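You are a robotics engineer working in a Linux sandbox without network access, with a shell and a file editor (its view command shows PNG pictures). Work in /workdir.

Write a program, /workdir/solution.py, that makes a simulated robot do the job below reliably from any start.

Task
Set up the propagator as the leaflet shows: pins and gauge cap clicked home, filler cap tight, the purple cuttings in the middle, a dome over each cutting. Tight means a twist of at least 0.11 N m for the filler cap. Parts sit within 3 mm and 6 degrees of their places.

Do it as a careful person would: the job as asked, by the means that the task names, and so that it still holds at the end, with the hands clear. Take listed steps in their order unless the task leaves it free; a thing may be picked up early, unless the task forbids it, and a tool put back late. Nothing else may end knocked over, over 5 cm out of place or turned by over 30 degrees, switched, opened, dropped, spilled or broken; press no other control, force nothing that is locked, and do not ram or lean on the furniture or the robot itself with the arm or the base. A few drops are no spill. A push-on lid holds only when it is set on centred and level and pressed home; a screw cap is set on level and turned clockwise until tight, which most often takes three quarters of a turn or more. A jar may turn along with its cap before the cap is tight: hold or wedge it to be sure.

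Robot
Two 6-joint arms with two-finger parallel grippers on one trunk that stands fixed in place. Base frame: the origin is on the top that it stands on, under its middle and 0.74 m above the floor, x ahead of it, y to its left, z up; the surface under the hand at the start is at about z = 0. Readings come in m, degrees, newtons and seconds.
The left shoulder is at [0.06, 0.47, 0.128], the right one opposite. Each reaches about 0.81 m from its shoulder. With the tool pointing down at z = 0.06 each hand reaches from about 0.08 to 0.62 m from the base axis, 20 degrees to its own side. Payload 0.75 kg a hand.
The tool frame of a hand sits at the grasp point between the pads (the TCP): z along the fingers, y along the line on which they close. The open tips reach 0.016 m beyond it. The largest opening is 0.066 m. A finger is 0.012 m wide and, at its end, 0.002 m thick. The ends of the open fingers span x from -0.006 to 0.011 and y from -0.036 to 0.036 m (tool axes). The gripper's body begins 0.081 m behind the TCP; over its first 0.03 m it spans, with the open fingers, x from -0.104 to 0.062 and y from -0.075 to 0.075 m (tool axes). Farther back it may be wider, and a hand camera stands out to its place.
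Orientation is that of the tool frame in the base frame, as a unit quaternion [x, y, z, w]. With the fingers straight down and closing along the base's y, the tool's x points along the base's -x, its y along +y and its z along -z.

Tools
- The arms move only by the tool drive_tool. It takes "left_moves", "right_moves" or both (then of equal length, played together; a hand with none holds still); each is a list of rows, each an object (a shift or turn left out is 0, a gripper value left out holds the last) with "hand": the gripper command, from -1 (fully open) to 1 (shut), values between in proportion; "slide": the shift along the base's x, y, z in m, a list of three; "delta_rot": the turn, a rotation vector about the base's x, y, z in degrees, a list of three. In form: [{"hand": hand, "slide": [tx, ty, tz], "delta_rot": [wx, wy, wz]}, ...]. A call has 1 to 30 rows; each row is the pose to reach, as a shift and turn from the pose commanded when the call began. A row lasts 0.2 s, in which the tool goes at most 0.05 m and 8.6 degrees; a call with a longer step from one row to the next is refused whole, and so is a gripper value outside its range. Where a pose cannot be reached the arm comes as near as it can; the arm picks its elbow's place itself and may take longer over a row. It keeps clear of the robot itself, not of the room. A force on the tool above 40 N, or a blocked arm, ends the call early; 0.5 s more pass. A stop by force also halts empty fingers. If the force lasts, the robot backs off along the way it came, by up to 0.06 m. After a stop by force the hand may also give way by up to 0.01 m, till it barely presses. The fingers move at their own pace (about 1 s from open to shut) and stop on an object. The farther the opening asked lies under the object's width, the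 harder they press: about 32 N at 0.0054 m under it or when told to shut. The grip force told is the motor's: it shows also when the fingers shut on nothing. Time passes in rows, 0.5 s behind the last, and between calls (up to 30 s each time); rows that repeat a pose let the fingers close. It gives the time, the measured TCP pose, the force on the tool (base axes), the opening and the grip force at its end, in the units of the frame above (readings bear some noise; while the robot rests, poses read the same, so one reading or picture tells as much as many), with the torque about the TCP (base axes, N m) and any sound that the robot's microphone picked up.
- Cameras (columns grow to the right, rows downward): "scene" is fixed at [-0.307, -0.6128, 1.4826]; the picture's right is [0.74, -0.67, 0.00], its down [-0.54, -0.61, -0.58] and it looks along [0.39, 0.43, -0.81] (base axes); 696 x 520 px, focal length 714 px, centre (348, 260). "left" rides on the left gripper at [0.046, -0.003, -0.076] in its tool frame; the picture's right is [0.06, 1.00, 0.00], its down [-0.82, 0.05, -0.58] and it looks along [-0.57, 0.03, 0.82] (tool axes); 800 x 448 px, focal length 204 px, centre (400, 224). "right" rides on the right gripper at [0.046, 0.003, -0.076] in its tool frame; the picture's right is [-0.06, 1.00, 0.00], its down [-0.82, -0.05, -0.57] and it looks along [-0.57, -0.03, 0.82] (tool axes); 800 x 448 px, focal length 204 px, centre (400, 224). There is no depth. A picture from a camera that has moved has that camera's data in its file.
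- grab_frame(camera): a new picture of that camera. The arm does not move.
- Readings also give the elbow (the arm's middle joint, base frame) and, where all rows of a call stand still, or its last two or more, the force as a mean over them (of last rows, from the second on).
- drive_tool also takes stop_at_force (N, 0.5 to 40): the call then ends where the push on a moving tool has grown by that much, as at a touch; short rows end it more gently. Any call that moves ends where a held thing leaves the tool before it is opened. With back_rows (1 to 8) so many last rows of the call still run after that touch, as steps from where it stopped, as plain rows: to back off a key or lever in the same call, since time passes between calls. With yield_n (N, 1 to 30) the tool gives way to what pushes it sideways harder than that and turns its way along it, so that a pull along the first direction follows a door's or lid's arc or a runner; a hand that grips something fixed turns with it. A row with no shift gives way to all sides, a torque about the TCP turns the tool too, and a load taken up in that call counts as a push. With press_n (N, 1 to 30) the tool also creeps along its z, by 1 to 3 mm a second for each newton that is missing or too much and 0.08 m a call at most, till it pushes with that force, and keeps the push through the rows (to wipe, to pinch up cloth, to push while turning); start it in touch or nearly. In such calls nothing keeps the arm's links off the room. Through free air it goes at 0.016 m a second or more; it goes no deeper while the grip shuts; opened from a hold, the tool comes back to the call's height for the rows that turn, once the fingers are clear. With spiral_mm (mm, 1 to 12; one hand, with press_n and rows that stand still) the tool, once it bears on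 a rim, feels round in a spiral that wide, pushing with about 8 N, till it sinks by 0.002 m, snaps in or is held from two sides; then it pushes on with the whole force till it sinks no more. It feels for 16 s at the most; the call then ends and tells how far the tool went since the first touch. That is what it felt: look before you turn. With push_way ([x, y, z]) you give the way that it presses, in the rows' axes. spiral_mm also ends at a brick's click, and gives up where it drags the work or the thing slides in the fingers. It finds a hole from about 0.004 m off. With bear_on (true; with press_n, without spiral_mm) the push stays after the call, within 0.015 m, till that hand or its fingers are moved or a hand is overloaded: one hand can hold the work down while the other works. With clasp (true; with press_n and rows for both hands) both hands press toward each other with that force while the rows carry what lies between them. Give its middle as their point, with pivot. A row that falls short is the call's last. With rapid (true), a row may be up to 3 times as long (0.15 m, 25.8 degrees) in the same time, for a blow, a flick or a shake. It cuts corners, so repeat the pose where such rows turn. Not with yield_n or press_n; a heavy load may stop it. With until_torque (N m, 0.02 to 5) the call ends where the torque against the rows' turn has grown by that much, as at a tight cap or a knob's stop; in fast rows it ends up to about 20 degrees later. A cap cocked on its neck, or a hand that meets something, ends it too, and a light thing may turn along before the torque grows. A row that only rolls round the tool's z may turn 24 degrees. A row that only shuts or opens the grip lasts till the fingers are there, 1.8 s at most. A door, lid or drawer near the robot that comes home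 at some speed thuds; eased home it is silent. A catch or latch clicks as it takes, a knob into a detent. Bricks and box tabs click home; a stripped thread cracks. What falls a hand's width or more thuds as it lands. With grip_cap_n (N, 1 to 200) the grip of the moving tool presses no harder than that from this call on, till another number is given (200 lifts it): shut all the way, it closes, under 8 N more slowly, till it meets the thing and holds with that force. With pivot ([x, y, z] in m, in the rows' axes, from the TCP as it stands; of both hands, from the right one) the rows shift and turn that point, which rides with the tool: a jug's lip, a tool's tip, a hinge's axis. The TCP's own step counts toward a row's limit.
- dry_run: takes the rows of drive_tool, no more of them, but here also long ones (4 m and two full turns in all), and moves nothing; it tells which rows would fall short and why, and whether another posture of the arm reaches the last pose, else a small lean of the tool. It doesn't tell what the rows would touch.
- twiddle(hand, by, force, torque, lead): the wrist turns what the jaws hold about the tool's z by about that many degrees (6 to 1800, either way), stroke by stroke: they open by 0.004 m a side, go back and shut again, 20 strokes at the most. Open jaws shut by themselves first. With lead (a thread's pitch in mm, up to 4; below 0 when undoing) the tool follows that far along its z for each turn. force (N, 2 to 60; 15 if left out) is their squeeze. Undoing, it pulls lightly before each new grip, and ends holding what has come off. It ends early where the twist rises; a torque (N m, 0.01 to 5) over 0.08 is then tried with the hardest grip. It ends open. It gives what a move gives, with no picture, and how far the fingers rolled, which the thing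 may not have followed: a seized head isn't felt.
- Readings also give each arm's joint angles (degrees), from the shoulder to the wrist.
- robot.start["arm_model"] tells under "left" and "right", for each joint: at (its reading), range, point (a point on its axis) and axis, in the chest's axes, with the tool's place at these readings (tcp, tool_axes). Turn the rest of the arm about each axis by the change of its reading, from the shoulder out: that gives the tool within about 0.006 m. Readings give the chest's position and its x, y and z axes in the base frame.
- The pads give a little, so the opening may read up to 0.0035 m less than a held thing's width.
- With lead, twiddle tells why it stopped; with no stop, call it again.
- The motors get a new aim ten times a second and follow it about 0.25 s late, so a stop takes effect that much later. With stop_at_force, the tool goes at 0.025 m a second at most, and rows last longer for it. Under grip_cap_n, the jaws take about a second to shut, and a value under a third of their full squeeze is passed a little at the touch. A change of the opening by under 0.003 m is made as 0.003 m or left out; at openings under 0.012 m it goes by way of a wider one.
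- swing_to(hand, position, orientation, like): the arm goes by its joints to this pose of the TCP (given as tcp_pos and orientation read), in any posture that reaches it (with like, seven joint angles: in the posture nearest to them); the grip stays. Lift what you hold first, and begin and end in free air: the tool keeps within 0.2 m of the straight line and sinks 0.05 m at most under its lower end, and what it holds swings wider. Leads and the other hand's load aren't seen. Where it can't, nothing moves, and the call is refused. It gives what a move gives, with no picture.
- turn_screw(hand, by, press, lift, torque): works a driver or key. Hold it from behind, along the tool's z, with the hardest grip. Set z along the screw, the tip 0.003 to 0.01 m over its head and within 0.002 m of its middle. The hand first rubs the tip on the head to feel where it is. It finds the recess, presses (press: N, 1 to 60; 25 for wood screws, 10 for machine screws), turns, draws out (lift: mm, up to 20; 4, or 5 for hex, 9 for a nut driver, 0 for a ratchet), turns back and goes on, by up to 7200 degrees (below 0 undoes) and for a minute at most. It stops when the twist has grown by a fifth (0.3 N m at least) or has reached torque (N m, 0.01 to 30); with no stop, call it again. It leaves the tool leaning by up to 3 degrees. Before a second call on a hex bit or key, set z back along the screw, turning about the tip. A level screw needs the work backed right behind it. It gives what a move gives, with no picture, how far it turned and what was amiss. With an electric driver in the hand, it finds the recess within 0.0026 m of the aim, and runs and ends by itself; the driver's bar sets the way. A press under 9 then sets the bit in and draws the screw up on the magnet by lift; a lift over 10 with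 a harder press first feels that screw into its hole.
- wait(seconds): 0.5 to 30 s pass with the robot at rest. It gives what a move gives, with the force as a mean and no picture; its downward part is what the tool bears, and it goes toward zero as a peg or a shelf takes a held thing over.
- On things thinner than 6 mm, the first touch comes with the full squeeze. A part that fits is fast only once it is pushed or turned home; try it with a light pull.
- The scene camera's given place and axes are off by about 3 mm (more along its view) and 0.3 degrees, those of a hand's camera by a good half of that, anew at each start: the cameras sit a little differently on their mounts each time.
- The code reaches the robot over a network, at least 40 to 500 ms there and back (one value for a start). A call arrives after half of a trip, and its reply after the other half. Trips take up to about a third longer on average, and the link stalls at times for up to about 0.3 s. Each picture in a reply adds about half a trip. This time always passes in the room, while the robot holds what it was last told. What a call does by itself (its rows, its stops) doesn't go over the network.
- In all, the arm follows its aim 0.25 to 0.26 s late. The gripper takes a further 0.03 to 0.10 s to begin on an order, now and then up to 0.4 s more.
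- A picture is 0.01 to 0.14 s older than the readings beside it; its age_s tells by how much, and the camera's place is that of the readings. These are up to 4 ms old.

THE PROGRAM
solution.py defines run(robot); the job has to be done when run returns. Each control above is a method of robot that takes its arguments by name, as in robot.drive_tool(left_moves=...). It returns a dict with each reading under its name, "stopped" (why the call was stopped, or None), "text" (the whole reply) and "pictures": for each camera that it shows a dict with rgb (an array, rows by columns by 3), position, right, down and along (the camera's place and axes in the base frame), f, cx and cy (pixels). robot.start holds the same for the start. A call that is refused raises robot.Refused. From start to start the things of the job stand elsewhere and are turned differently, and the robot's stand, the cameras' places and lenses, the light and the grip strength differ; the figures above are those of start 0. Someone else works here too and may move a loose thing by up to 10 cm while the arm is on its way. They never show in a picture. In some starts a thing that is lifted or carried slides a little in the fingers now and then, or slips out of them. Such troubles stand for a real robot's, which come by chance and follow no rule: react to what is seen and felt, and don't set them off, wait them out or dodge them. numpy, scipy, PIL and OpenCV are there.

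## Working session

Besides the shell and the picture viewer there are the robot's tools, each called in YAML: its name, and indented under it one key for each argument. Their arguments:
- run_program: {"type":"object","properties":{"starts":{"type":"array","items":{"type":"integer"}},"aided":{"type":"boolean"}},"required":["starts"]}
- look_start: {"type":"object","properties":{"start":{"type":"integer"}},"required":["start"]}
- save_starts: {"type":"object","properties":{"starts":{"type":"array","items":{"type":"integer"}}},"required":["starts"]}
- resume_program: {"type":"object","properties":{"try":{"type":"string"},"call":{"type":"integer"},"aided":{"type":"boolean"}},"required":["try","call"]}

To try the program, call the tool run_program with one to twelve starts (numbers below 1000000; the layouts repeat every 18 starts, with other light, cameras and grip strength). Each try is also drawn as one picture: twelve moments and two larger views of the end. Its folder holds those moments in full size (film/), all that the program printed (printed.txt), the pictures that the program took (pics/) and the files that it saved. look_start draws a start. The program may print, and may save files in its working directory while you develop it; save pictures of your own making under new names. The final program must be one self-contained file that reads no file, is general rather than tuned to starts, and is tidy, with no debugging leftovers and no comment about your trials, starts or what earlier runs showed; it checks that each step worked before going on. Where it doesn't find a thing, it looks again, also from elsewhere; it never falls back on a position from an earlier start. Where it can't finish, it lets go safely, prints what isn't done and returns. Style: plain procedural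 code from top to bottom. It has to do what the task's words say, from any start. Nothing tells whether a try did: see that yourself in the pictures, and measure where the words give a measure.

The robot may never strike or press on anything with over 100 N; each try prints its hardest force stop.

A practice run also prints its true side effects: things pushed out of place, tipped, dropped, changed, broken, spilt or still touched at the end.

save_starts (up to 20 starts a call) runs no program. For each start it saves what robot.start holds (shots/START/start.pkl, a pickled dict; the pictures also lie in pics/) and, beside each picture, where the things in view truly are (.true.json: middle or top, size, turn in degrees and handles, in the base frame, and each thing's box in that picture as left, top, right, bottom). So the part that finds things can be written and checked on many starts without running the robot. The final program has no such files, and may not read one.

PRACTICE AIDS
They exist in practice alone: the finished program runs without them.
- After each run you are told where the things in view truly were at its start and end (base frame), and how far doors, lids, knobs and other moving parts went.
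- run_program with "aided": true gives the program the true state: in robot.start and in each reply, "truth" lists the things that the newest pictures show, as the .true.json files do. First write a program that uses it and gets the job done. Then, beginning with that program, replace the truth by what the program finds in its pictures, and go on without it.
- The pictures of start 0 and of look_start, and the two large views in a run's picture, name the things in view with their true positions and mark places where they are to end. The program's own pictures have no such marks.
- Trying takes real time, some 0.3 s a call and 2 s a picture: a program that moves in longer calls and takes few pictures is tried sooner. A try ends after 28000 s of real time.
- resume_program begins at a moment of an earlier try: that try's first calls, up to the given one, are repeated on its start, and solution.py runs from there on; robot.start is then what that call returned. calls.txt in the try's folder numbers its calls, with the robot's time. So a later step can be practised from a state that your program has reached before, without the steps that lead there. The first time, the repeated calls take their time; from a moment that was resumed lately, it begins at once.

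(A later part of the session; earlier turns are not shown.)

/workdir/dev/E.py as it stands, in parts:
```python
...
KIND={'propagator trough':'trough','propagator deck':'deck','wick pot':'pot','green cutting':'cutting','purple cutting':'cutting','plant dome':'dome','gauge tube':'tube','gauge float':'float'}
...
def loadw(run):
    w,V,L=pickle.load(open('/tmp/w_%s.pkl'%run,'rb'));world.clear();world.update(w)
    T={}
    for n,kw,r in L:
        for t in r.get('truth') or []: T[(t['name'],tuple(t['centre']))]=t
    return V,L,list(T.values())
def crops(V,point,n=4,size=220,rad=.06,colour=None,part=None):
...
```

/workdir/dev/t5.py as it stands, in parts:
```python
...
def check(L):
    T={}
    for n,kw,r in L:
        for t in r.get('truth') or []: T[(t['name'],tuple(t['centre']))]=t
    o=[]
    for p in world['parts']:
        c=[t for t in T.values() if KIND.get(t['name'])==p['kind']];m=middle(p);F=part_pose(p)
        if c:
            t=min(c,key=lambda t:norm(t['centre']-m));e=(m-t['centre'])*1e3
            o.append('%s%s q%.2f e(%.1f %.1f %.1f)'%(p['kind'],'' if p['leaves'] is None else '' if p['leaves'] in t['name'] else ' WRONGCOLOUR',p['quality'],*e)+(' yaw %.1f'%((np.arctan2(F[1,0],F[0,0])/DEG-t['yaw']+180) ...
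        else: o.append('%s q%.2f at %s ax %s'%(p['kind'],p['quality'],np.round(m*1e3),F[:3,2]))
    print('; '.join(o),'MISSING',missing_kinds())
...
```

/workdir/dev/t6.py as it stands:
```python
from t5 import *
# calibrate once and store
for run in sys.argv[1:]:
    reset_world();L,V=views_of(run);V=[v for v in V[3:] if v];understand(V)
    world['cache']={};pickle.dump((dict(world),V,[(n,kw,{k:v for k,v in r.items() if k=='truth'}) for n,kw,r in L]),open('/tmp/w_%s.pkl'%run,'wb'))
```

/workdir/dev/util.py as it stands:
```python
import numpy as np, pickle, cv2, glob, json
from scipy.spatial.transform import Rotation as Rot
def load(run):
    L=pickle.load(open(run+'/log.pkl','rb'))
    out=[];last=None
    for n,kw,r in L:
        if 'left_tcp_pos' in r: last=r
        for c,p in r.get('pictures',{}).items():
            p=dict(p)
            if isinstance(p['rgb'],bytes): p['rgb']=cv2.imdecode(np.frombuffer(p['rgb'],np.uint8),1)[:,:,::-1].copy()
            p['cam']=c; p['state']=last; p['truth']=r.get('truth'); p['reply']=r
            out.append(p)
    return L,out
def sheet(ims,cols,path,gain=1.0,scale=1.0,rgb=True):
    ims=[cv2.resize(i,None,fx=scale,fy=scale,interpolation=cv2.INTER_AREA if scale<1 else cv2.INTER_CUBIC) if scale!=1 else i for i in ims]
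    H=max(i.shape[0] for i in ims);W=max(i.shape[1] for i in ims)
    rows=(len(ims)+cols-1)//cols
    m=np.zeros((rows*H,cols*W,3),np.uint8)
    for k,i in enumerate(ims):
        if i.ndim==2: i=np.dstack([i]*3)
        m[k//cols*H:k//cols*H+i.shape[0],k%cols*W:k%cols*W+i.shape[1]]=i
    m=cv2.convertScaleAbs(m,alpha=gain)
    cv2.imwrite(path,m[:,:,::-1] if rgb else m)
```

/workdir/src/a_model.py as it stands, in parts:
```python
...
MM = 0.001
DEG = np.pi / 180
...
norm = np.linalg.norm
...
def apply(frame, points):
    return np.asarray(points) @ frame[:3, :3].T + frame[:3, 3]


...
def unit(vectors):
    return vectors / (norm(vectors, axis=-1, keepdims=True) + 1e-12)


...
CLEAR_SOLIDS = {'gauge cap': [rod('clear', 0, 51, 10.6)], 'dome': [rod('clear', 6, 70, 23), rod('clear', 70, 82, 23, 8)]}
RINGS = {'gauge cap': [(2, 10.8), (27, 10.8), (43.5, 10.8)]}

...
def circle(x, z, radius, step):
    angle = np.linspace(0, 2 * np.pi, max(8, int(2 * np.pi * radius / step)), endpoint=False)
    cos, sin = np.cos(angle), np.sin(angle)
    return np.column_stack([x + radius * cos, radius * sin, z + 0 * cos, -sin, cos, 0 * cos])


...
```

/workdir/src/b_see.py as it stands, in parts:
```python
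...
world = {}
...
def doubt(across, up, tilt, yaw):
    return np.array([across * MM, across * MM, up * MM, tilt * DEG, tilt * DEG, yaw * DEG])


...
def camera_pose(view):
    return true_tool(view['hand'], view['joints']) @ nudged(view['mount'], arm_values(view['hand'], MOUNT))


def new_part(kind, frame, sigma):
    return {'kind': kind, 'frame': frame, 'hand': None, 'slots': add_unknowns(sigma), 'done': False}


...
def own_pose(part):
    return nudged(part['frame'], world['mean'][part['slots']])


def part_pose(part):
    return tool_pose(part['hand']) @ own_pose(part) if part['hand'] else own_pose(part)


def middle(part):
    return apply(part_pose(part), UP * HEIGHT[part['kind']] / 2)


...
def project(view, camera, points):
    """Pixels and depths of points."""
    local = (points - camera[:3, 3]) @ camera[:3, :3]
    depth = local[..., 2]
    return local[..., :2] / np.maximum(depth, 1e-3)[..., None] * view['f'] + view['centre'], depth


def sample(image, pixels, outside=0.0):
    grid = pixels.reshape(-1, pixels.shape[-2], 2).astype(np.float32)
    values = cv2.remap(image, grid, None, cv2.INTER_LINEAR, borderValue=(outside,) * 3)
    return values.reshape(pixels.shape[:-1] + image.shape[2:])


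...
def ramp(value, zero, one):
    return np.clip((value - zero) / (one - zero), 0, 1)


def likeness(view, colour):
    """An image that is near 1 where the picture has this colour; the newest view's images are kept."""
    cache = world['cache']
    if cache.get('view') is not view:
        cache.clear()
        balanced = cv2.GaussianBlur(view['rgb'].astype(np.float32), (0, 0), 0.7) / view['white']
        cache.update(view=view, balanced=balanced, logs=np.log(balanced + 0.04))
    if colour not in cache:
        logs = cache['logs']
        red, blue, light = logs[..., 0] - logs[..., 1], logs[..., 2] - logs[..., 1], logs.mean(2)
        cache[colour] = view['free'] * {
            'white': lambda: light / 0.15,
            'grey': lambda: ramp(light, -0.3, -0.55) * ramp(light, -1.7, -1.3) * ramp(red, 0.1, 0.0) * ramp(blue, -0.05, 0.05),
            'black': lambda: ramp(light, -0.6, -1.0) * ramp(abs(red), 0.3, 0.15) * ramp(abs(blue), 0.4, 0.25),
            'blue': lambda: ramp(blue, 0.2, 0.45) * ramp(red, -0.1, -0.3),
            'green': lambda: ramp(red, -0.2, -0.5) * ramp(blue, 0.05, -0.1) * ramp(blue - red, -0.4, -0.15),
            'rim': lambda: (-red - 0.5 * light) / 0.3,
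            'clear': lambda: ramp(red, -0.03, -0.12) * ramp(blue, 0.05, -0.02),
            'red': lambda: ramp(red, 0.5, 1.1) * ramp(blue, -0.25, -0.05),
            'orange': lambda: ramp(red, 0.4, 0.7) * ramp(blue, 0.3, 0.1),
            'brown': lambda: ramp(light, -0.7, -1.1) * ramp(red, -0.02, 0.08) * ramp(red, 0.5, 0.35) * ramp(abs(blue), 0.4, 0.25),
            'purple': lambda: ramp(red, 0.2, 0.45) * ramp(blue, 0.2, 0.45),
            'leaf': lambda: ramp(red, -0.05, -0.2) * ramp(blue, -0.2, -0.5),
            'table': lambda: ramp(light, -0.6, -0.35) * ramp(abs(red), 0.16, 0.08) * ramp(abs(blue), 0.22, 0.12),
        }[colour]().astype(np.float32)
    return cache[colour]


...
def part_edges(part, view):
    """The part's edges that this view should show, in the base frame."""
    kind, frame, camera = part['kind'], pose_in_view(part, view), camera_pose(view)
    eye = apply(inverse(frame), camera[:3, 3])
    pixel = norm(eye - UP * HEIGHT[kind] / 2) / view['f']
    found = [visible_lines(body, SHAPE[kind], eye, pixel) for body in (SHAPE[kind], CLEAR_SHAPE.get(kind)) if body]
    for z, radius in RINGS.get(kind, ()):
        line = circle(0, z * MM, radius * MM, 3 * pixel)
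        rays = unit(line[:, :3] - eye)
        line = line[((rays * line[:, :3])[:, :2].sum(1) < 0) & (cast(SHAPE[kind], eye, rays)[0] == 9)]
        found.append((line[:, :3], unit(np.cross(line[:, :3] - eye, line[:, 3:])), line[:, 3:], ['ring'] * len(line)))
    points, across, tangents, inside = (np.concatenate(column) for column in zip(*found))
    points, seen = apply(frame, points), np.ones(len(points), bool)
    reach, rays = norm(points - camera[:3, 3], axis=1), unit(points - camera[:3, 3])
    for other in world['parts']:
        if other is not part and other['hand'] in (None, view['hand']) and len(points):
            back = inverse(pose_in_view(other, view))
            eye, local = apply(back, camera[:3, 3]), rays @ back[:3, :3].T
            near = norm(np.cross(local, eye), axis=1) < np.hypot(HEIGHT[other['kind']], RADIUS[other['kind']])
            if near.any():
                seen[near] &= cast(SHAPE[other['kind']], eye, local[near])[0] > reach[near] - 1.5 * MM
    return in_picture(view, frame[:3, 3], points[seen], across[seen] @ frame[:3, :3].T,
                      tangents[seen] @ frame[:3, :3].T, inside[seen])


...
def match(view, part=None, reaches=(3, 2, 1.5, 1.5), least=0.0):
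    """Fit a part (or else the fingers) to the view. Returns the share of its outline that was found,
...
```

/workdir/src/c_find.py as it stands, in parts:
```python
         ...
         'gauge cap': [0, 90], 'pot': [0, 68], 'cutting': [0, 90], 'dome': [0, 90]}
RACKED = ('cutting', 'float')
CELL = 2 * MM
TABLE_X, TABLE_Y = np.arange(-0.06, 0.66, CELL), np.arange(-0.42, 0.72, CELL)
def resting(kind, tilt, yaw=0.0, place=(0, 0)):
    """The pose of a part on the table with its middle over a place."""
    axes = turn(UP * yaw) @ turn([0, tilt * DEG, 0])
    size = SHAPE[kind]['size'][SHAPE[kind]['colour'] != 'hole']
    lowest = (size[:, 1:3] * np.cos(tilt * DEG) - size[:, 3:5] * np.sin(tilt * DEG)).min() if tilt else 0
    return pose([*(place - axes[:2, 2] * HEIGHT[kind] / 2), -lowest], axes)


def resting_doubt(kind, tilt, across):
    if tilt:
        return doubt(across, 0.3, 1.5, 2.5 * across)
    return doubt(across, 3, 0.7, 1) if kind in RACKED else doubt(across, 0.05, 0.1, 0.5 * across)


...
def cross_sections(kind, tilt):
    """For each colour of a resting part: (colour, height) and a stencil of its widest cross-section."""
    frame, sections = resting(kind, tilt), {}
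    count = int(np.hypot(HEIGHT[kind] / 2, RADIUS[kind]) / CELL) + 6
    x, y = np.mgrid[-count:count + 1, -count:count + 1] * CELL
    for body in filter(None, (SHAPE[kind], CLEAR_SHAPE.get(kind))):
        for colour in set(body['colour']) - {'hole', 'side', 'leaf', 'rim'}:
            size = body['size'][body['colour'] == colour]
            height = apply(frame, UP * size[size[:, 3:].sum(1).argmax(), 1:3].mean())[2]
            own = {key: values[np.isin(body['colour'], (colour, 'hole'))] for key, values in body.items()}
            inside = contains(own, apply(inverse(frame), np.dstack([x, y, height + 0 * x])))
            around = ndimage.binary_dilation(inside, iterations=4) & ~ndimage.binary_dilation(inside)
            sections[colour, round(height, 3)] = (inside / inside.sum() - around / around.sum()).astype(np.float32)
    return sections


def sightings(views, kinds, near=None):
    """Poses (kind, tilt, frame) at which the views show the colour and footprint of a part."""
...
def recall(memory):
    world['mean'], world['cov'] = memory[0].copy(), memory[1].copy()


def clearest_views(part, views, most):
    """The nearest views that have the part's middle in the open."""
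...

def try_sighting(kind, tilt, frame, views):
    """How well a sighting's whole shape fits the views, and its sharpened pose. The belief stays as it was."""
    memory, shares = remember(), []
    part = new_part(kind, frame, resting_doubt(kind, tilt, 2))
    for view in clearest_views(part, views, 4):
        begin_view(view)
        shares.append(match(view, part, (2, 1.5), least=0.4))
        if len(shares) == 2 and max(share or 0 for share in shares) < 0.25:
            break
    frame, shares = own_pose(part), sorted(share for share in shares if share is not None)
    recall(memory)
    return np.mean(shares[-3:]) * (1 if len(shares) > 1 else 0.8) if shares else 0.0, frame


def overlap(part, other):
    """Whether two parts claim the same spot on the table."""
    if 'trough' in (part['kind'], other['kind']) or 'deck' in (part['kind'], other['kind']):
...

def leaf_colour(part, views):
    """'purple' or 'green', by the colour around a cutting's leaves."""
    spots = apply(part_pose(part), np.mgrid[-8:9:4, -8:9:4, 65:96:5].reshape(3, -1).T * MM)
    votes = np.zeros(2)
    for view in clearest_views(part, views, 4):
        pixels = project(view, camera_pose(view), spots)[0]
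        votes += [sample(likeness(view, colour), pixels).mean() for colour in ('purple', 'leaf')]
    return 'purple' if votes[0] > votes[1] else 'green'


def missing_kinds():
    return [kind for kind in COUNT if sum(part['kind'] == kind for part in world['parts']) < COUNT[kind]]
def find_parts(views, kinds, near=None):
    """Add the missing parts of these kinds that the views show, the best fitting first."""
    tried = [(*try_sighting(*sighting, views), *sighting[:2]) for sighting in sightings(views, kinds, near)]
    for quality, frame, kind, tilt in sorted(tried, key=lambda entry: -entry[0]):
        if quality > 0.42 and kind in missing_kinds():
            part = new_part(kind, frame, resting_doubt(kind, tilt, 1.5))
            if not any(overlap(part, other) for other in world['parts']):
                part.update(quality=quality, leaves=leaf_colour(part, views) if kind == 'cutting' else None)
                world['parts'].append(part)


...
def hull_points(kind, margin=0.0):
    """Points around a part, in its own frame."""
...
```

View /workdir/v/a.png

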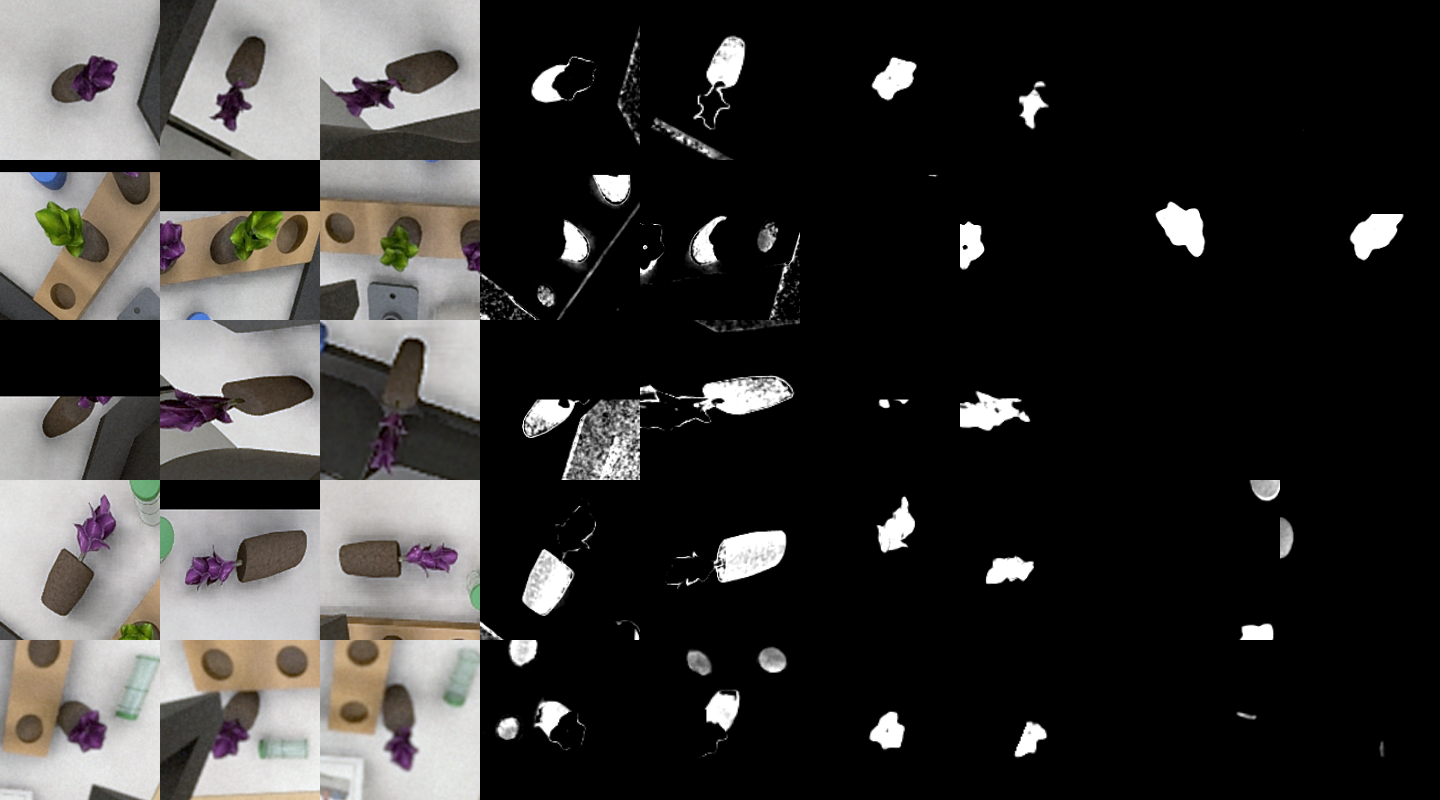

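```bash
cd /workdir; export OPENBLAS_NUM_THREADS=1
python - <<'E'
import re
p='src/b_see.py';s=open(p).read()
s=s.replace("""            'red': lambda: ramp(red, 0.5, 1.1) * ramp(blue, -0.25, -0.05),
            'orange': lambda: ramp(red, 0.4, 0.7) * ramp(blue, 0.3, 0.1),""","""            'red': lambda: ramp(red + blue, 0.3, 0.8) * ramp(blue, 0.15, 0.0),
            'orange': lambda: ramp(red, 0.3, 0.55) * ramp(blue, 0.1, -0.1) * ramp(red, 1.2, 1.0),""")
s=s.replace("""            'leaf': lambda: ramp(red, -0.05, -0.2) * ramp(blue, -0.2, -0.5),""","""            'lime': lambda: ramp(red, -0.03, -0.15) * ramp(red - blue, 0.15, 0.5),
            'leaf': lambda: likeness(view, 'purple') + likeness(view, 'lime'),""")
open(p,'w').write(s)
p='src/c_find.py';s=open(p).read()
s=s.replace("- {'hole', 'side', 'leaf', 'rim'}:","- {'hole', 'side', 'rim'}:")
s=s.replace('''def leaf_colour(part, views):
    """'purple' or 'green', by the colour around a cutting's leaves."""
    spots = apply(part_pose(part), np.mgrid[-8:9:4, -8:9:4, 65:96:5].reshape(3, -1).T * MM)
    votes = np.zeros(2)
    for view in clearest_views(part, views, 4):
        pixels = project(view, camera_pose(view), spots)[0]
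        votes += [sample(likeness(view, colour), pixels).mean() for colour in ('purple', 'leaf')]
    return 'purple' if votes[0] > votes[1] else 'green'


''','')
s=s.replace('''def try_sighting(''','''def leaf_shares(part, views):
    """How much of the place of a cutting's leaves looks purple, and how much green."""
    spots = apply(part_pose(part), np.mgrid[-4:5:4, -4:5:4, 65:91:5].reshape(3, -1).T * MM)
    votes, seen = np.zeros(2), 1.0
    for view in clearest_views(part, views, 5):
        pixels = project(view, camera_pose(view), spots)[0]
        votes += [sample(likeness(view, colour), pixels).sum() for colour in ('purple', 'lime')]
        seen += sample(view['free'], pixels).sum()
    return votes / seen


def try_sighting(''')
s=s.replace('''    frame, shares = own_pose(part), sorted(share for share in shares if share is not None)
    recall(memory)
    return np.mean(shares[-3:]) * (1 if len(shares) > 1 else 0.8) if shares else 0.0, frame''','''    frame, shares = own_pose(part), sorted(share for share in shares if share is not None)
    quality = np.mean(shares[-3:]) * (1 if len(shares) > 1 else 0.8) if shares else 0.0
    if kind == 'cutting':
        leaves = leaf_shares(part, views).max()
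        quality = (quality + leaves) / 2 * ramp(leaves, 0.3, 0.6)
    recall(memory)
    return quality, frame''')
s=s.replace("part.update(quality=quality, leaves=leaf_colour(part, views) if kind == 'cutting' else None)","part.update(quality=quality, purple=kind == 'cutting' and np.argmax(leaf_shares(part, views)) == 0)")
open(p,'w').write(s)
p='dev/t5.py';s=open(p).read()
s=s.replace("'' if p['leaves'] is None else '' if p['leaves'] in t['name'] else ' WRONGCOLOUR'","'' if p['purple']==('purple' in t['name']) else ' WRONGCOLOUR'")
open(p,'w').write(s)
E
cd dev; sed -i 's/understand(V)$/understand(V);print(run);check(L)/' t6.py; (python t6.py 010_start0 010_start5 >/tmp/a & python t6.py 010_start8 010_start15 >/tmp/b; wait; cat /tmp/a /tmp/b)
```

```text
010_start0
trough q1.00 e(1.1 -0.8 0.1) yaw 0.0; filler cap q0.99 at [284. 503.   8.] ax [0. 0. 1.]; pin q0.98 at [ 143. -148.    8.] ax [-0.77 -0.64 -0.02]; pin q0.97 at [167. -68.   8.] ax [-1.   -0.06 -0.03]; pot q0.94 e(-0.1 -0.3 -0.1); pot q0.94 e(-0.9 -2.1 -0.0); cutting q0.94 e(2.4 -2.5 5.4); pot q0.92 e(0.2 -2.5 -0.0); pot q0.90 e(0.7 -2.0 0.0); cutting q0.87 e(1.0 -0.2 -0.2); tube q0.85 e(0.3 -2.0 0.0); gauge cap q0.83 at [358. 538.  11.] ax [-0.97 -0.25  0.01]; dome q0.82 e(0.8 -1.6 -0.1); dome q0.81 e(1.3 -1.9 -0.2); dome q0.78 e(0.0 -1.5 -0.2); dome q0.77 e(1.0 -1.9 -0.2); cutting q0.75 e(2.3 -1.7 -1.9); float q0.73 e(-0.6 -2.2 -0.6); cutting q0.70 e(1.7 -2.6 4.8); deck q0.69 e(0.5 -0.8 0.3) yaw -0.6 MISSING []
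010_start5
trough q1.00 e(1.9 -4.2 0.1) yaw -0.6; filler cap q1.00 at [331. 454.   8.] ax [0. 0. 1.]; pin q0.98 at [121.  69.   9.] ax [ 0.99 -0.15 -0.  ]; pot q0.98 e(-0.9 -3.8 0.0); pot q0.97 e(-3.2 -5.2 -0.0); pin q0.96 at [ 105. -170.    8.] ax [-1.    0.03 -0.01]; pot q0.93 e(-3.4 -4.5 0.0); cutting q0.88 e(5.8 -3.9 -1.6); pot q0.87 e(-1.0 -6.2 -0.0); dome q0.85 e(1.7 -6.0 -0.3); cutting q0.83 e(5.8 -2.6 2.2); tube q0.82 e(-0.6 0.4 0.0); cutting q0.81 e(6.0 -5.1 -1.2); gauge cap q0.81 at [410. 486.  12.] ax [-0.81 -0.58  0.03]; dome q0.80 e(3.8 -5.4 -0.2); dome q0.79 e(0.5 -6.2 -0.3); dome q0.78 e(7.6 -6.9 -0.2); cutting q0.72 e(6.0 -6.1 -1.0); float q0.70 e(-2.5 -3.9 -0.6); deck q0.67 e(2.9 -2.1 0.4) yaw -1.3 MISSING []
010_start8
trough q1.00 e(1.6 1.0 0.1) yaw 0.6; pin q0.99 at [ 247. -123.    9.] ax [-0.96  0.29 -0.  ]; pin q0.97 at [85.  0.  9.] ax [ 0.63  0.77 -0.02]; pot q0.97 e(2.0 0.5 -0.0); filler cap q0.96 at [116. 355.   8.] ax [-0.  0.  1.]; pot q0.96 e(3.2 -0.0 0.0); pot q0.91 e(2.0 0.4 -0.1); cutting q0.91 e(0.3 1.4 -0.4); pot q0.90 e(2.4 2.0 -0.1); tube q0.86 e(2.6 1.8 0.0); cutting q0.80 e(0.3 1.0 -0.0); dome q0.78 e(1.2 2.5 -0.3); dome q0.78 e(1.5 2.5 -0.3); cutting q0.78 e(-1.2 1.8 12.8); dome q0.76 e(0.3 2.2 -0.2); dome q0.74 e(0.1 1.7 -0.3); cutting q0.67 e(-1.7 -2.1 -0.2); float q0.65 e(2.6 1.5 -0.4); deck q0.65 e(1.4 0.5 0.5) yaw 0.2; gauge cap q0.47 at [334. 427.  26.] ax [ 0. -0.  1.] MISSING []
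010_start15
trough q1.00 e(2.1 -0.3 0.2) yaw -0.3; pin q0.97 at [ 88. 245.   8.] ax [0.92 0.39 0.01]; pin q0.97 at [136. 336.   7.] ax [ 0.36  0.93 -0.04]; cutting q0.94 e(3.7 -0.7 1.9); filler cap q0.94 at [292. 630.   8.] ax [-0.  0.  1.]; pot q0.93 e(2.9 0.2 -0.0); pot q0.91 e(3.1 -0.1 -0.0); pot q0.90 e(2.8 0.1 0.0); pot q0.89 e(1.7 0.2 -0.1); dome q0.85 e(1.9 -0.2 -0.2); cutting q0.76 e(3.1 -0.1 1.3); dome q0.72 e(2.1 0.1 -0.3); tube q0.72 e(2.7 0.1 0.0); dome q0.72 e(3.0 -0.1 -0.2); cutting q0.71 e(0.6 -0.9 8.1); dome q0.70 e(3.2 -0.2 -0.2); float q0.65 e(2.8 0.5 -0.4); deck q0.55 e(2.8 -0.2 0.2) yaw -0.3; gauge cap q0.47 at [403. 620.  11.] ax [ 1.   -0.04  0.01] MISSING ['cutting']
```

```bash
cd /workdir; export OPENBLAS_NUM_THREADS=1
python - <<'E'
p='src/b_see.py';s=open(p).read()
s=s.replace("""    points, seen = apply(frame, points), np.ones(len(points), bool)
""","""    points = apply(frame, points)
    seen = points[:, 2] > (RACK_HEIGHT if kind in RACKED and frame[2, 2] > 0.9 else -1)
""")
open(p,'w').write(s)
p='src/c_find.py';s=open(p).read()
s=s.replace("RACKED = ('cutting', 'float')\n","")
s=s.replace("""np.sin(tilt * DEG)).min() if tilt else 0
""","""np.sin(tilt * DEG)).min()
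    lowest = lowest if tilt else -3 * MM * (kind in RACKED)
""")
s=s.replace("doubt(across, 3, 0.7, 1) if kind in RACKED","doubt(across, 1.2, 0.7, 1) if kind in RACKED")
open(p,'w').write(s)
p='src/a_model.py';s=open(p).read()
s=s.replace("RINGS = {","RACKED, RACK_HEIGHT = ('cutting', 'float'), 0.029\nRINGS = {")
open(p,'w').write(s)
E
cd dev; cat > t8.py <<'E'
from E import *
ims=[]
V,L,T=loadw('010_start15')
world['parts']=[p for p in world['parts'] if p['kind']!='cutting']
for k,t,f in sightings(V,['cutting']):
    q,f=try_sighting(k,t,f,V);p=new_part(k,f,doubt(1,1,1,1));print(t,middle(p)*1e3,round(q,2),leaf_shares(p,V)) if q>.1 or norm(middle(p)[:2]-[.429,.563])<.04 else 0
for run in ('010_start0','010_start5','010_start8','010_start15'):
    V,L,T=loadw(run)
    p=[p for p in world['parts'] if p['kind']=='gauge cap'][0]
    ims+=crops(V,middle(p),4,180,.04,part=p)+crops(V,middle(p),2,180,.04,colour='green')+crops(V,middle(p),2,180,.04,colour='clear')
sheet(ims,8,'../v/a.png')
E
python t8.py
```

```text
0 [431.85 562.34  49.8 ] 0.88 [0.8 0. ]
0 [460.59 461.47  52.12] 0.83 [0.   0.98]
0 [316.  526.   52.5] 0.48 [0.   0.96]
90 [468.06 571.47  14.99] 0.0 [0.22 0.17]
90 [464.  572.   14.8] 0.0 [0.03 0.  ]
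90 [497.34 453.96  14.99] 0.12 [0.  0.4]
90 [444.  580.   14.8] 0.0 [0.26 0.  ]
90 [444.  580.   14.8] 0.0 [0. 0.]
90 [416.54 562.46  16.1 ] 0.0 [0. 0.]
90 [416.  566.   14.8] 0.0 [0.04 0.  ]
```

View /workdir/v/a.png

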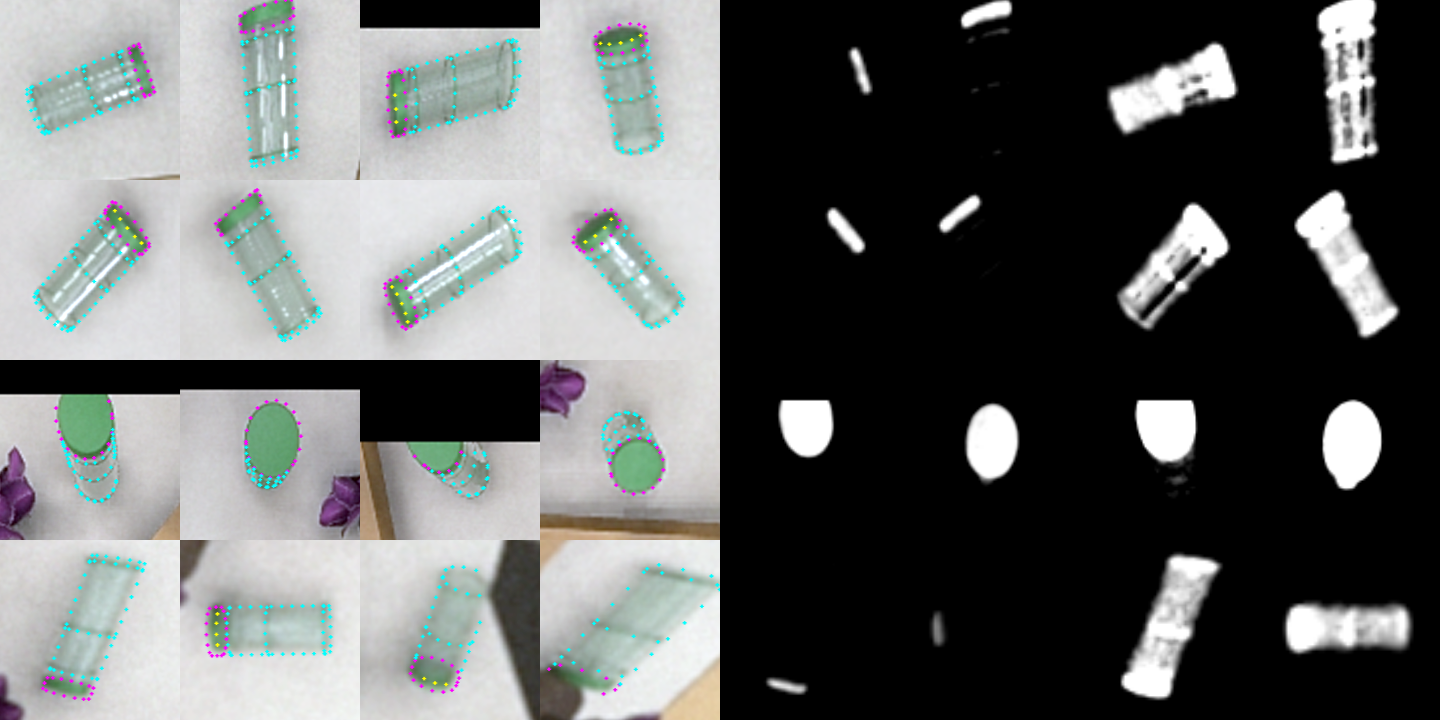

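```bash
cd /workdir/dev; export OPENBLAS_NUM_THREADS=1
cat > t8.py <<'E'
from E import *
V,L,T=loadw('010_start15')
print([(t['name'],t['centre']) for t in T if 'cutting' in t['name']])
ims=[]
for s in (15,):
    ims.append(cv2.imread('/workdir/shots/%d/pics/000_scene.png'%s)[:,:,::-1])
# coverage
cov=np.zeros((len(TABLE_X),len(TABLE_Y)))
G=np.dstack(np.meshgrid(TABLE_X,TABLE_Y,[.04],indexing='ij')).reshape(len(TABLE_X),len(TABLE_Y),3) if 0 else np.stack(np.meshgrid(TABLE_X,TABLE_Y,[.04],indexing='ij'),-1)[:,:,0]
for v in V:
    C=camera_pose(v);u,d=project(v,C,G);cov+=(d>.02)*sample(v['free'],u)*(norm(G-C[:3,3],axis=2)<.36)
im=cv2.applyColorMap(np.clip(cov*30,0,255).astype(np.uint8),cv2.COLORMAP_JET)[:,:,::-1].copy()
for s in range(18):
    for f in glob.glob('/workdir/shots/%d/pics/*.true.json'%s):
        for t in json.load(open(f))['things']:
            if t['name'] in KIND: cv2.circle(im,(int((t['centre'][1]-TABLE_Y[0])/CELL),int((t['centre'][0]-TABLE_X[0])/CELL)),2,(255,255,255) if 'cutt' in t['name'] else (0,0,0),-1)
ims.append(cv2.resize(im[::-1,::-1],None,fx=1.4,fy=1.4))
sheet(ims,2,'../v/a.png')
E
python t8.py
```

```text
[('green cutting', [0.313, 0.527, 0.055]), ('purple cutting', [0.205, 0.607, 0.05]), ('purple cutting', [0.429, 0.563, 0.05]), ('green cutting', [0.458, 0.462, 0.05])]
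```

View /workdir/v/a.png

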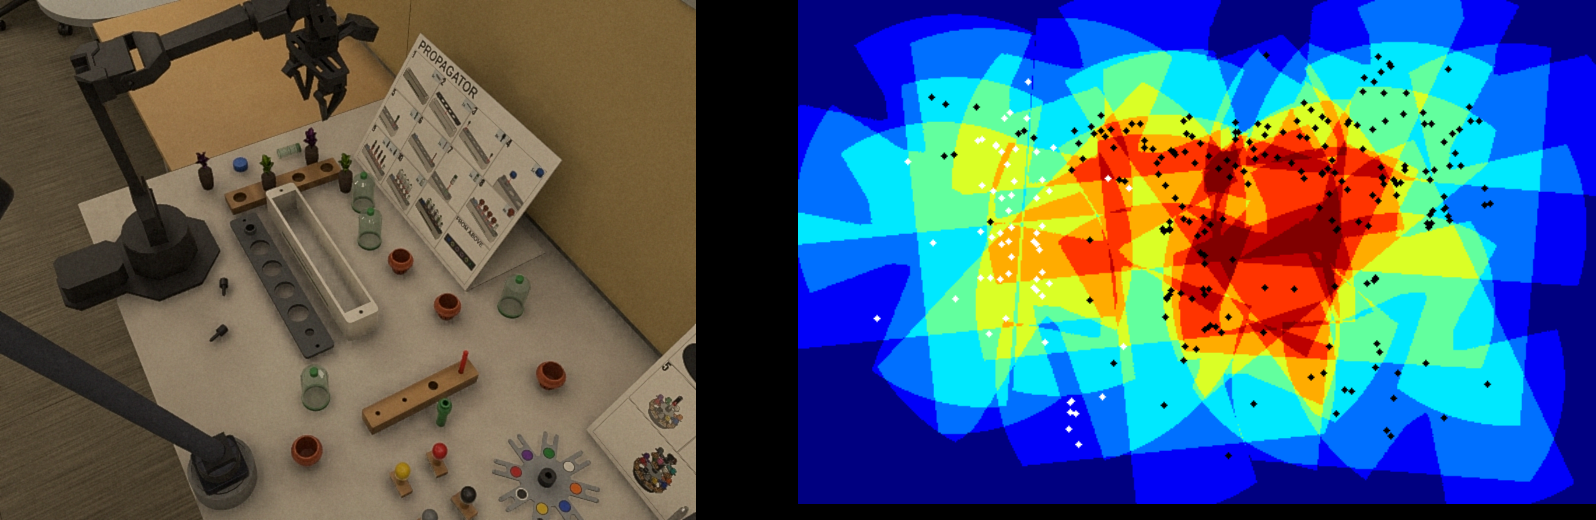

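```bash
cd /workdir/dev; export OPENBLAS_NUM_THREADS=1
cat > t9.py <<'E'
from E import *
def printed_points(views):
    sift=cv2.SIFT_create(contrastThreshold=0.02);feats=[]
    for view in views:
        likeness(view,'table');grey=np.clip(world['cache']['balanced'].mean(2)*200,0,255).astype(np.uint8)
        keys,marks=sift.detectAndCompute(grey,view['free']);C=camera_pose(view)
        u=np.array([k.pt for k in keys]);rays=unit(np.c_[(u-view['centre'])/view['f'],np.ones(len(u))])@C[:3,:3].T
        feats.append((C[:3,3],rays,marks))
    out=[]
    for i,(e0,r0,m0) in enumerate(feats):
        for e1,r1,m1 in feats[:i]:
            if not .05<norm(e1-e0)<.35: continue
            a,b=np.array([(m.queryIdx,m.trainIdx) for m in cv2.BFMatcher(crossCheck=True).match(m0,m1) if m.distance<250]).reshape(-1,2).astype(int).T
            n=np.cross(r0[a],r1[b]);s=(n*n).sum(1)+1e-9
            t0=(np.cross(e1-e0,r1[b])*n).sum(1)/s;t1=(np.cross(e1-e0,r0[a])*n).sum(1)/s
            gap=abs(n@(e1-e0))/np.sqrt(s)
            ok=(gap<.0015)&(t0>.1)&(t1>.1)&(s>.03)
            out.append(e0+r0[a][ok]*t0[ok,None])
    return np.vstack(out)
ims=[]
for run in ('010_start0','010_start5','010_start8','010_start15'):
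    V,L,T=loadw(run);t=time.time();P=printed_points(V);print(len(P),time.time()-t)
    im=np.full((450,700,3),255,np.uint8)
    col=cv2.applyColorMap(np.clip(P[:,2]*1000,0,255).astype(np.uint8),cv2.COLORMAP_JET)[:,0,::-1]
    for p,c in zip(P,col):
        if p[2]>.02: cv2.circle(im,(int(400-p[1]*550),int(450-p[0]*550)),2,tuple(map(int,c)),-1)
    for p in world['parts']:
        q=apply(part_pose(p),hull_points(p['kind']));cv2.polylines(im,[cv2.convexHull(np.c_[400-q[:,1]*550,450-q[:,0]*550].astype(np.int32))],True,(0,0,0))
    ims.append(im)
    Q=P[(P[:,0]>.5)&(P[:,2]>.03)&(P[:,1]>-.05)&(P[:,0]<.72)];A=np.c_[np.ones(len(Q)),Q[:,1]-.2,Q[:,2]];w=np.ones(len(Q))
    for s in (.05,.02,.01,.005,.003,.003): c=np.linalg.lstsq(A*w[:,None],Q[:,0]*w,rcond=None)[0];w=1/(1+((A@c-Q[:,0])/s)**2)
    print(c*1e3,(w>.5).sum(),len(Q),Q[w>.5].min(0)*1e3,Q[w>.5].max(0)*1e3)
sheet(ims,2,'../v/a.png')
E
python t9.py
```

```text
1294 3.765899896621704
[547.66  -6.14 574.69] 718 897 [564.04  -5.8   30.81] [699.33 419.1  264.95]
1539 3.1876842975616455
[540.78 -10.52 579.32] 961 1159 [555.99 -48.29  30.37] [693.62 329.55 263.63]
1910 3.7318027019500732
[497.63  16.01 571.16] 1100 1423 [510.37 -49.61  30.35] [649.62 339.7  264.04]
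1292 2.871837615966797
[525.46 -21.75 567.06] 762 934 [537.6  124.94  30.57] [663.11 528.63 250.04]
```

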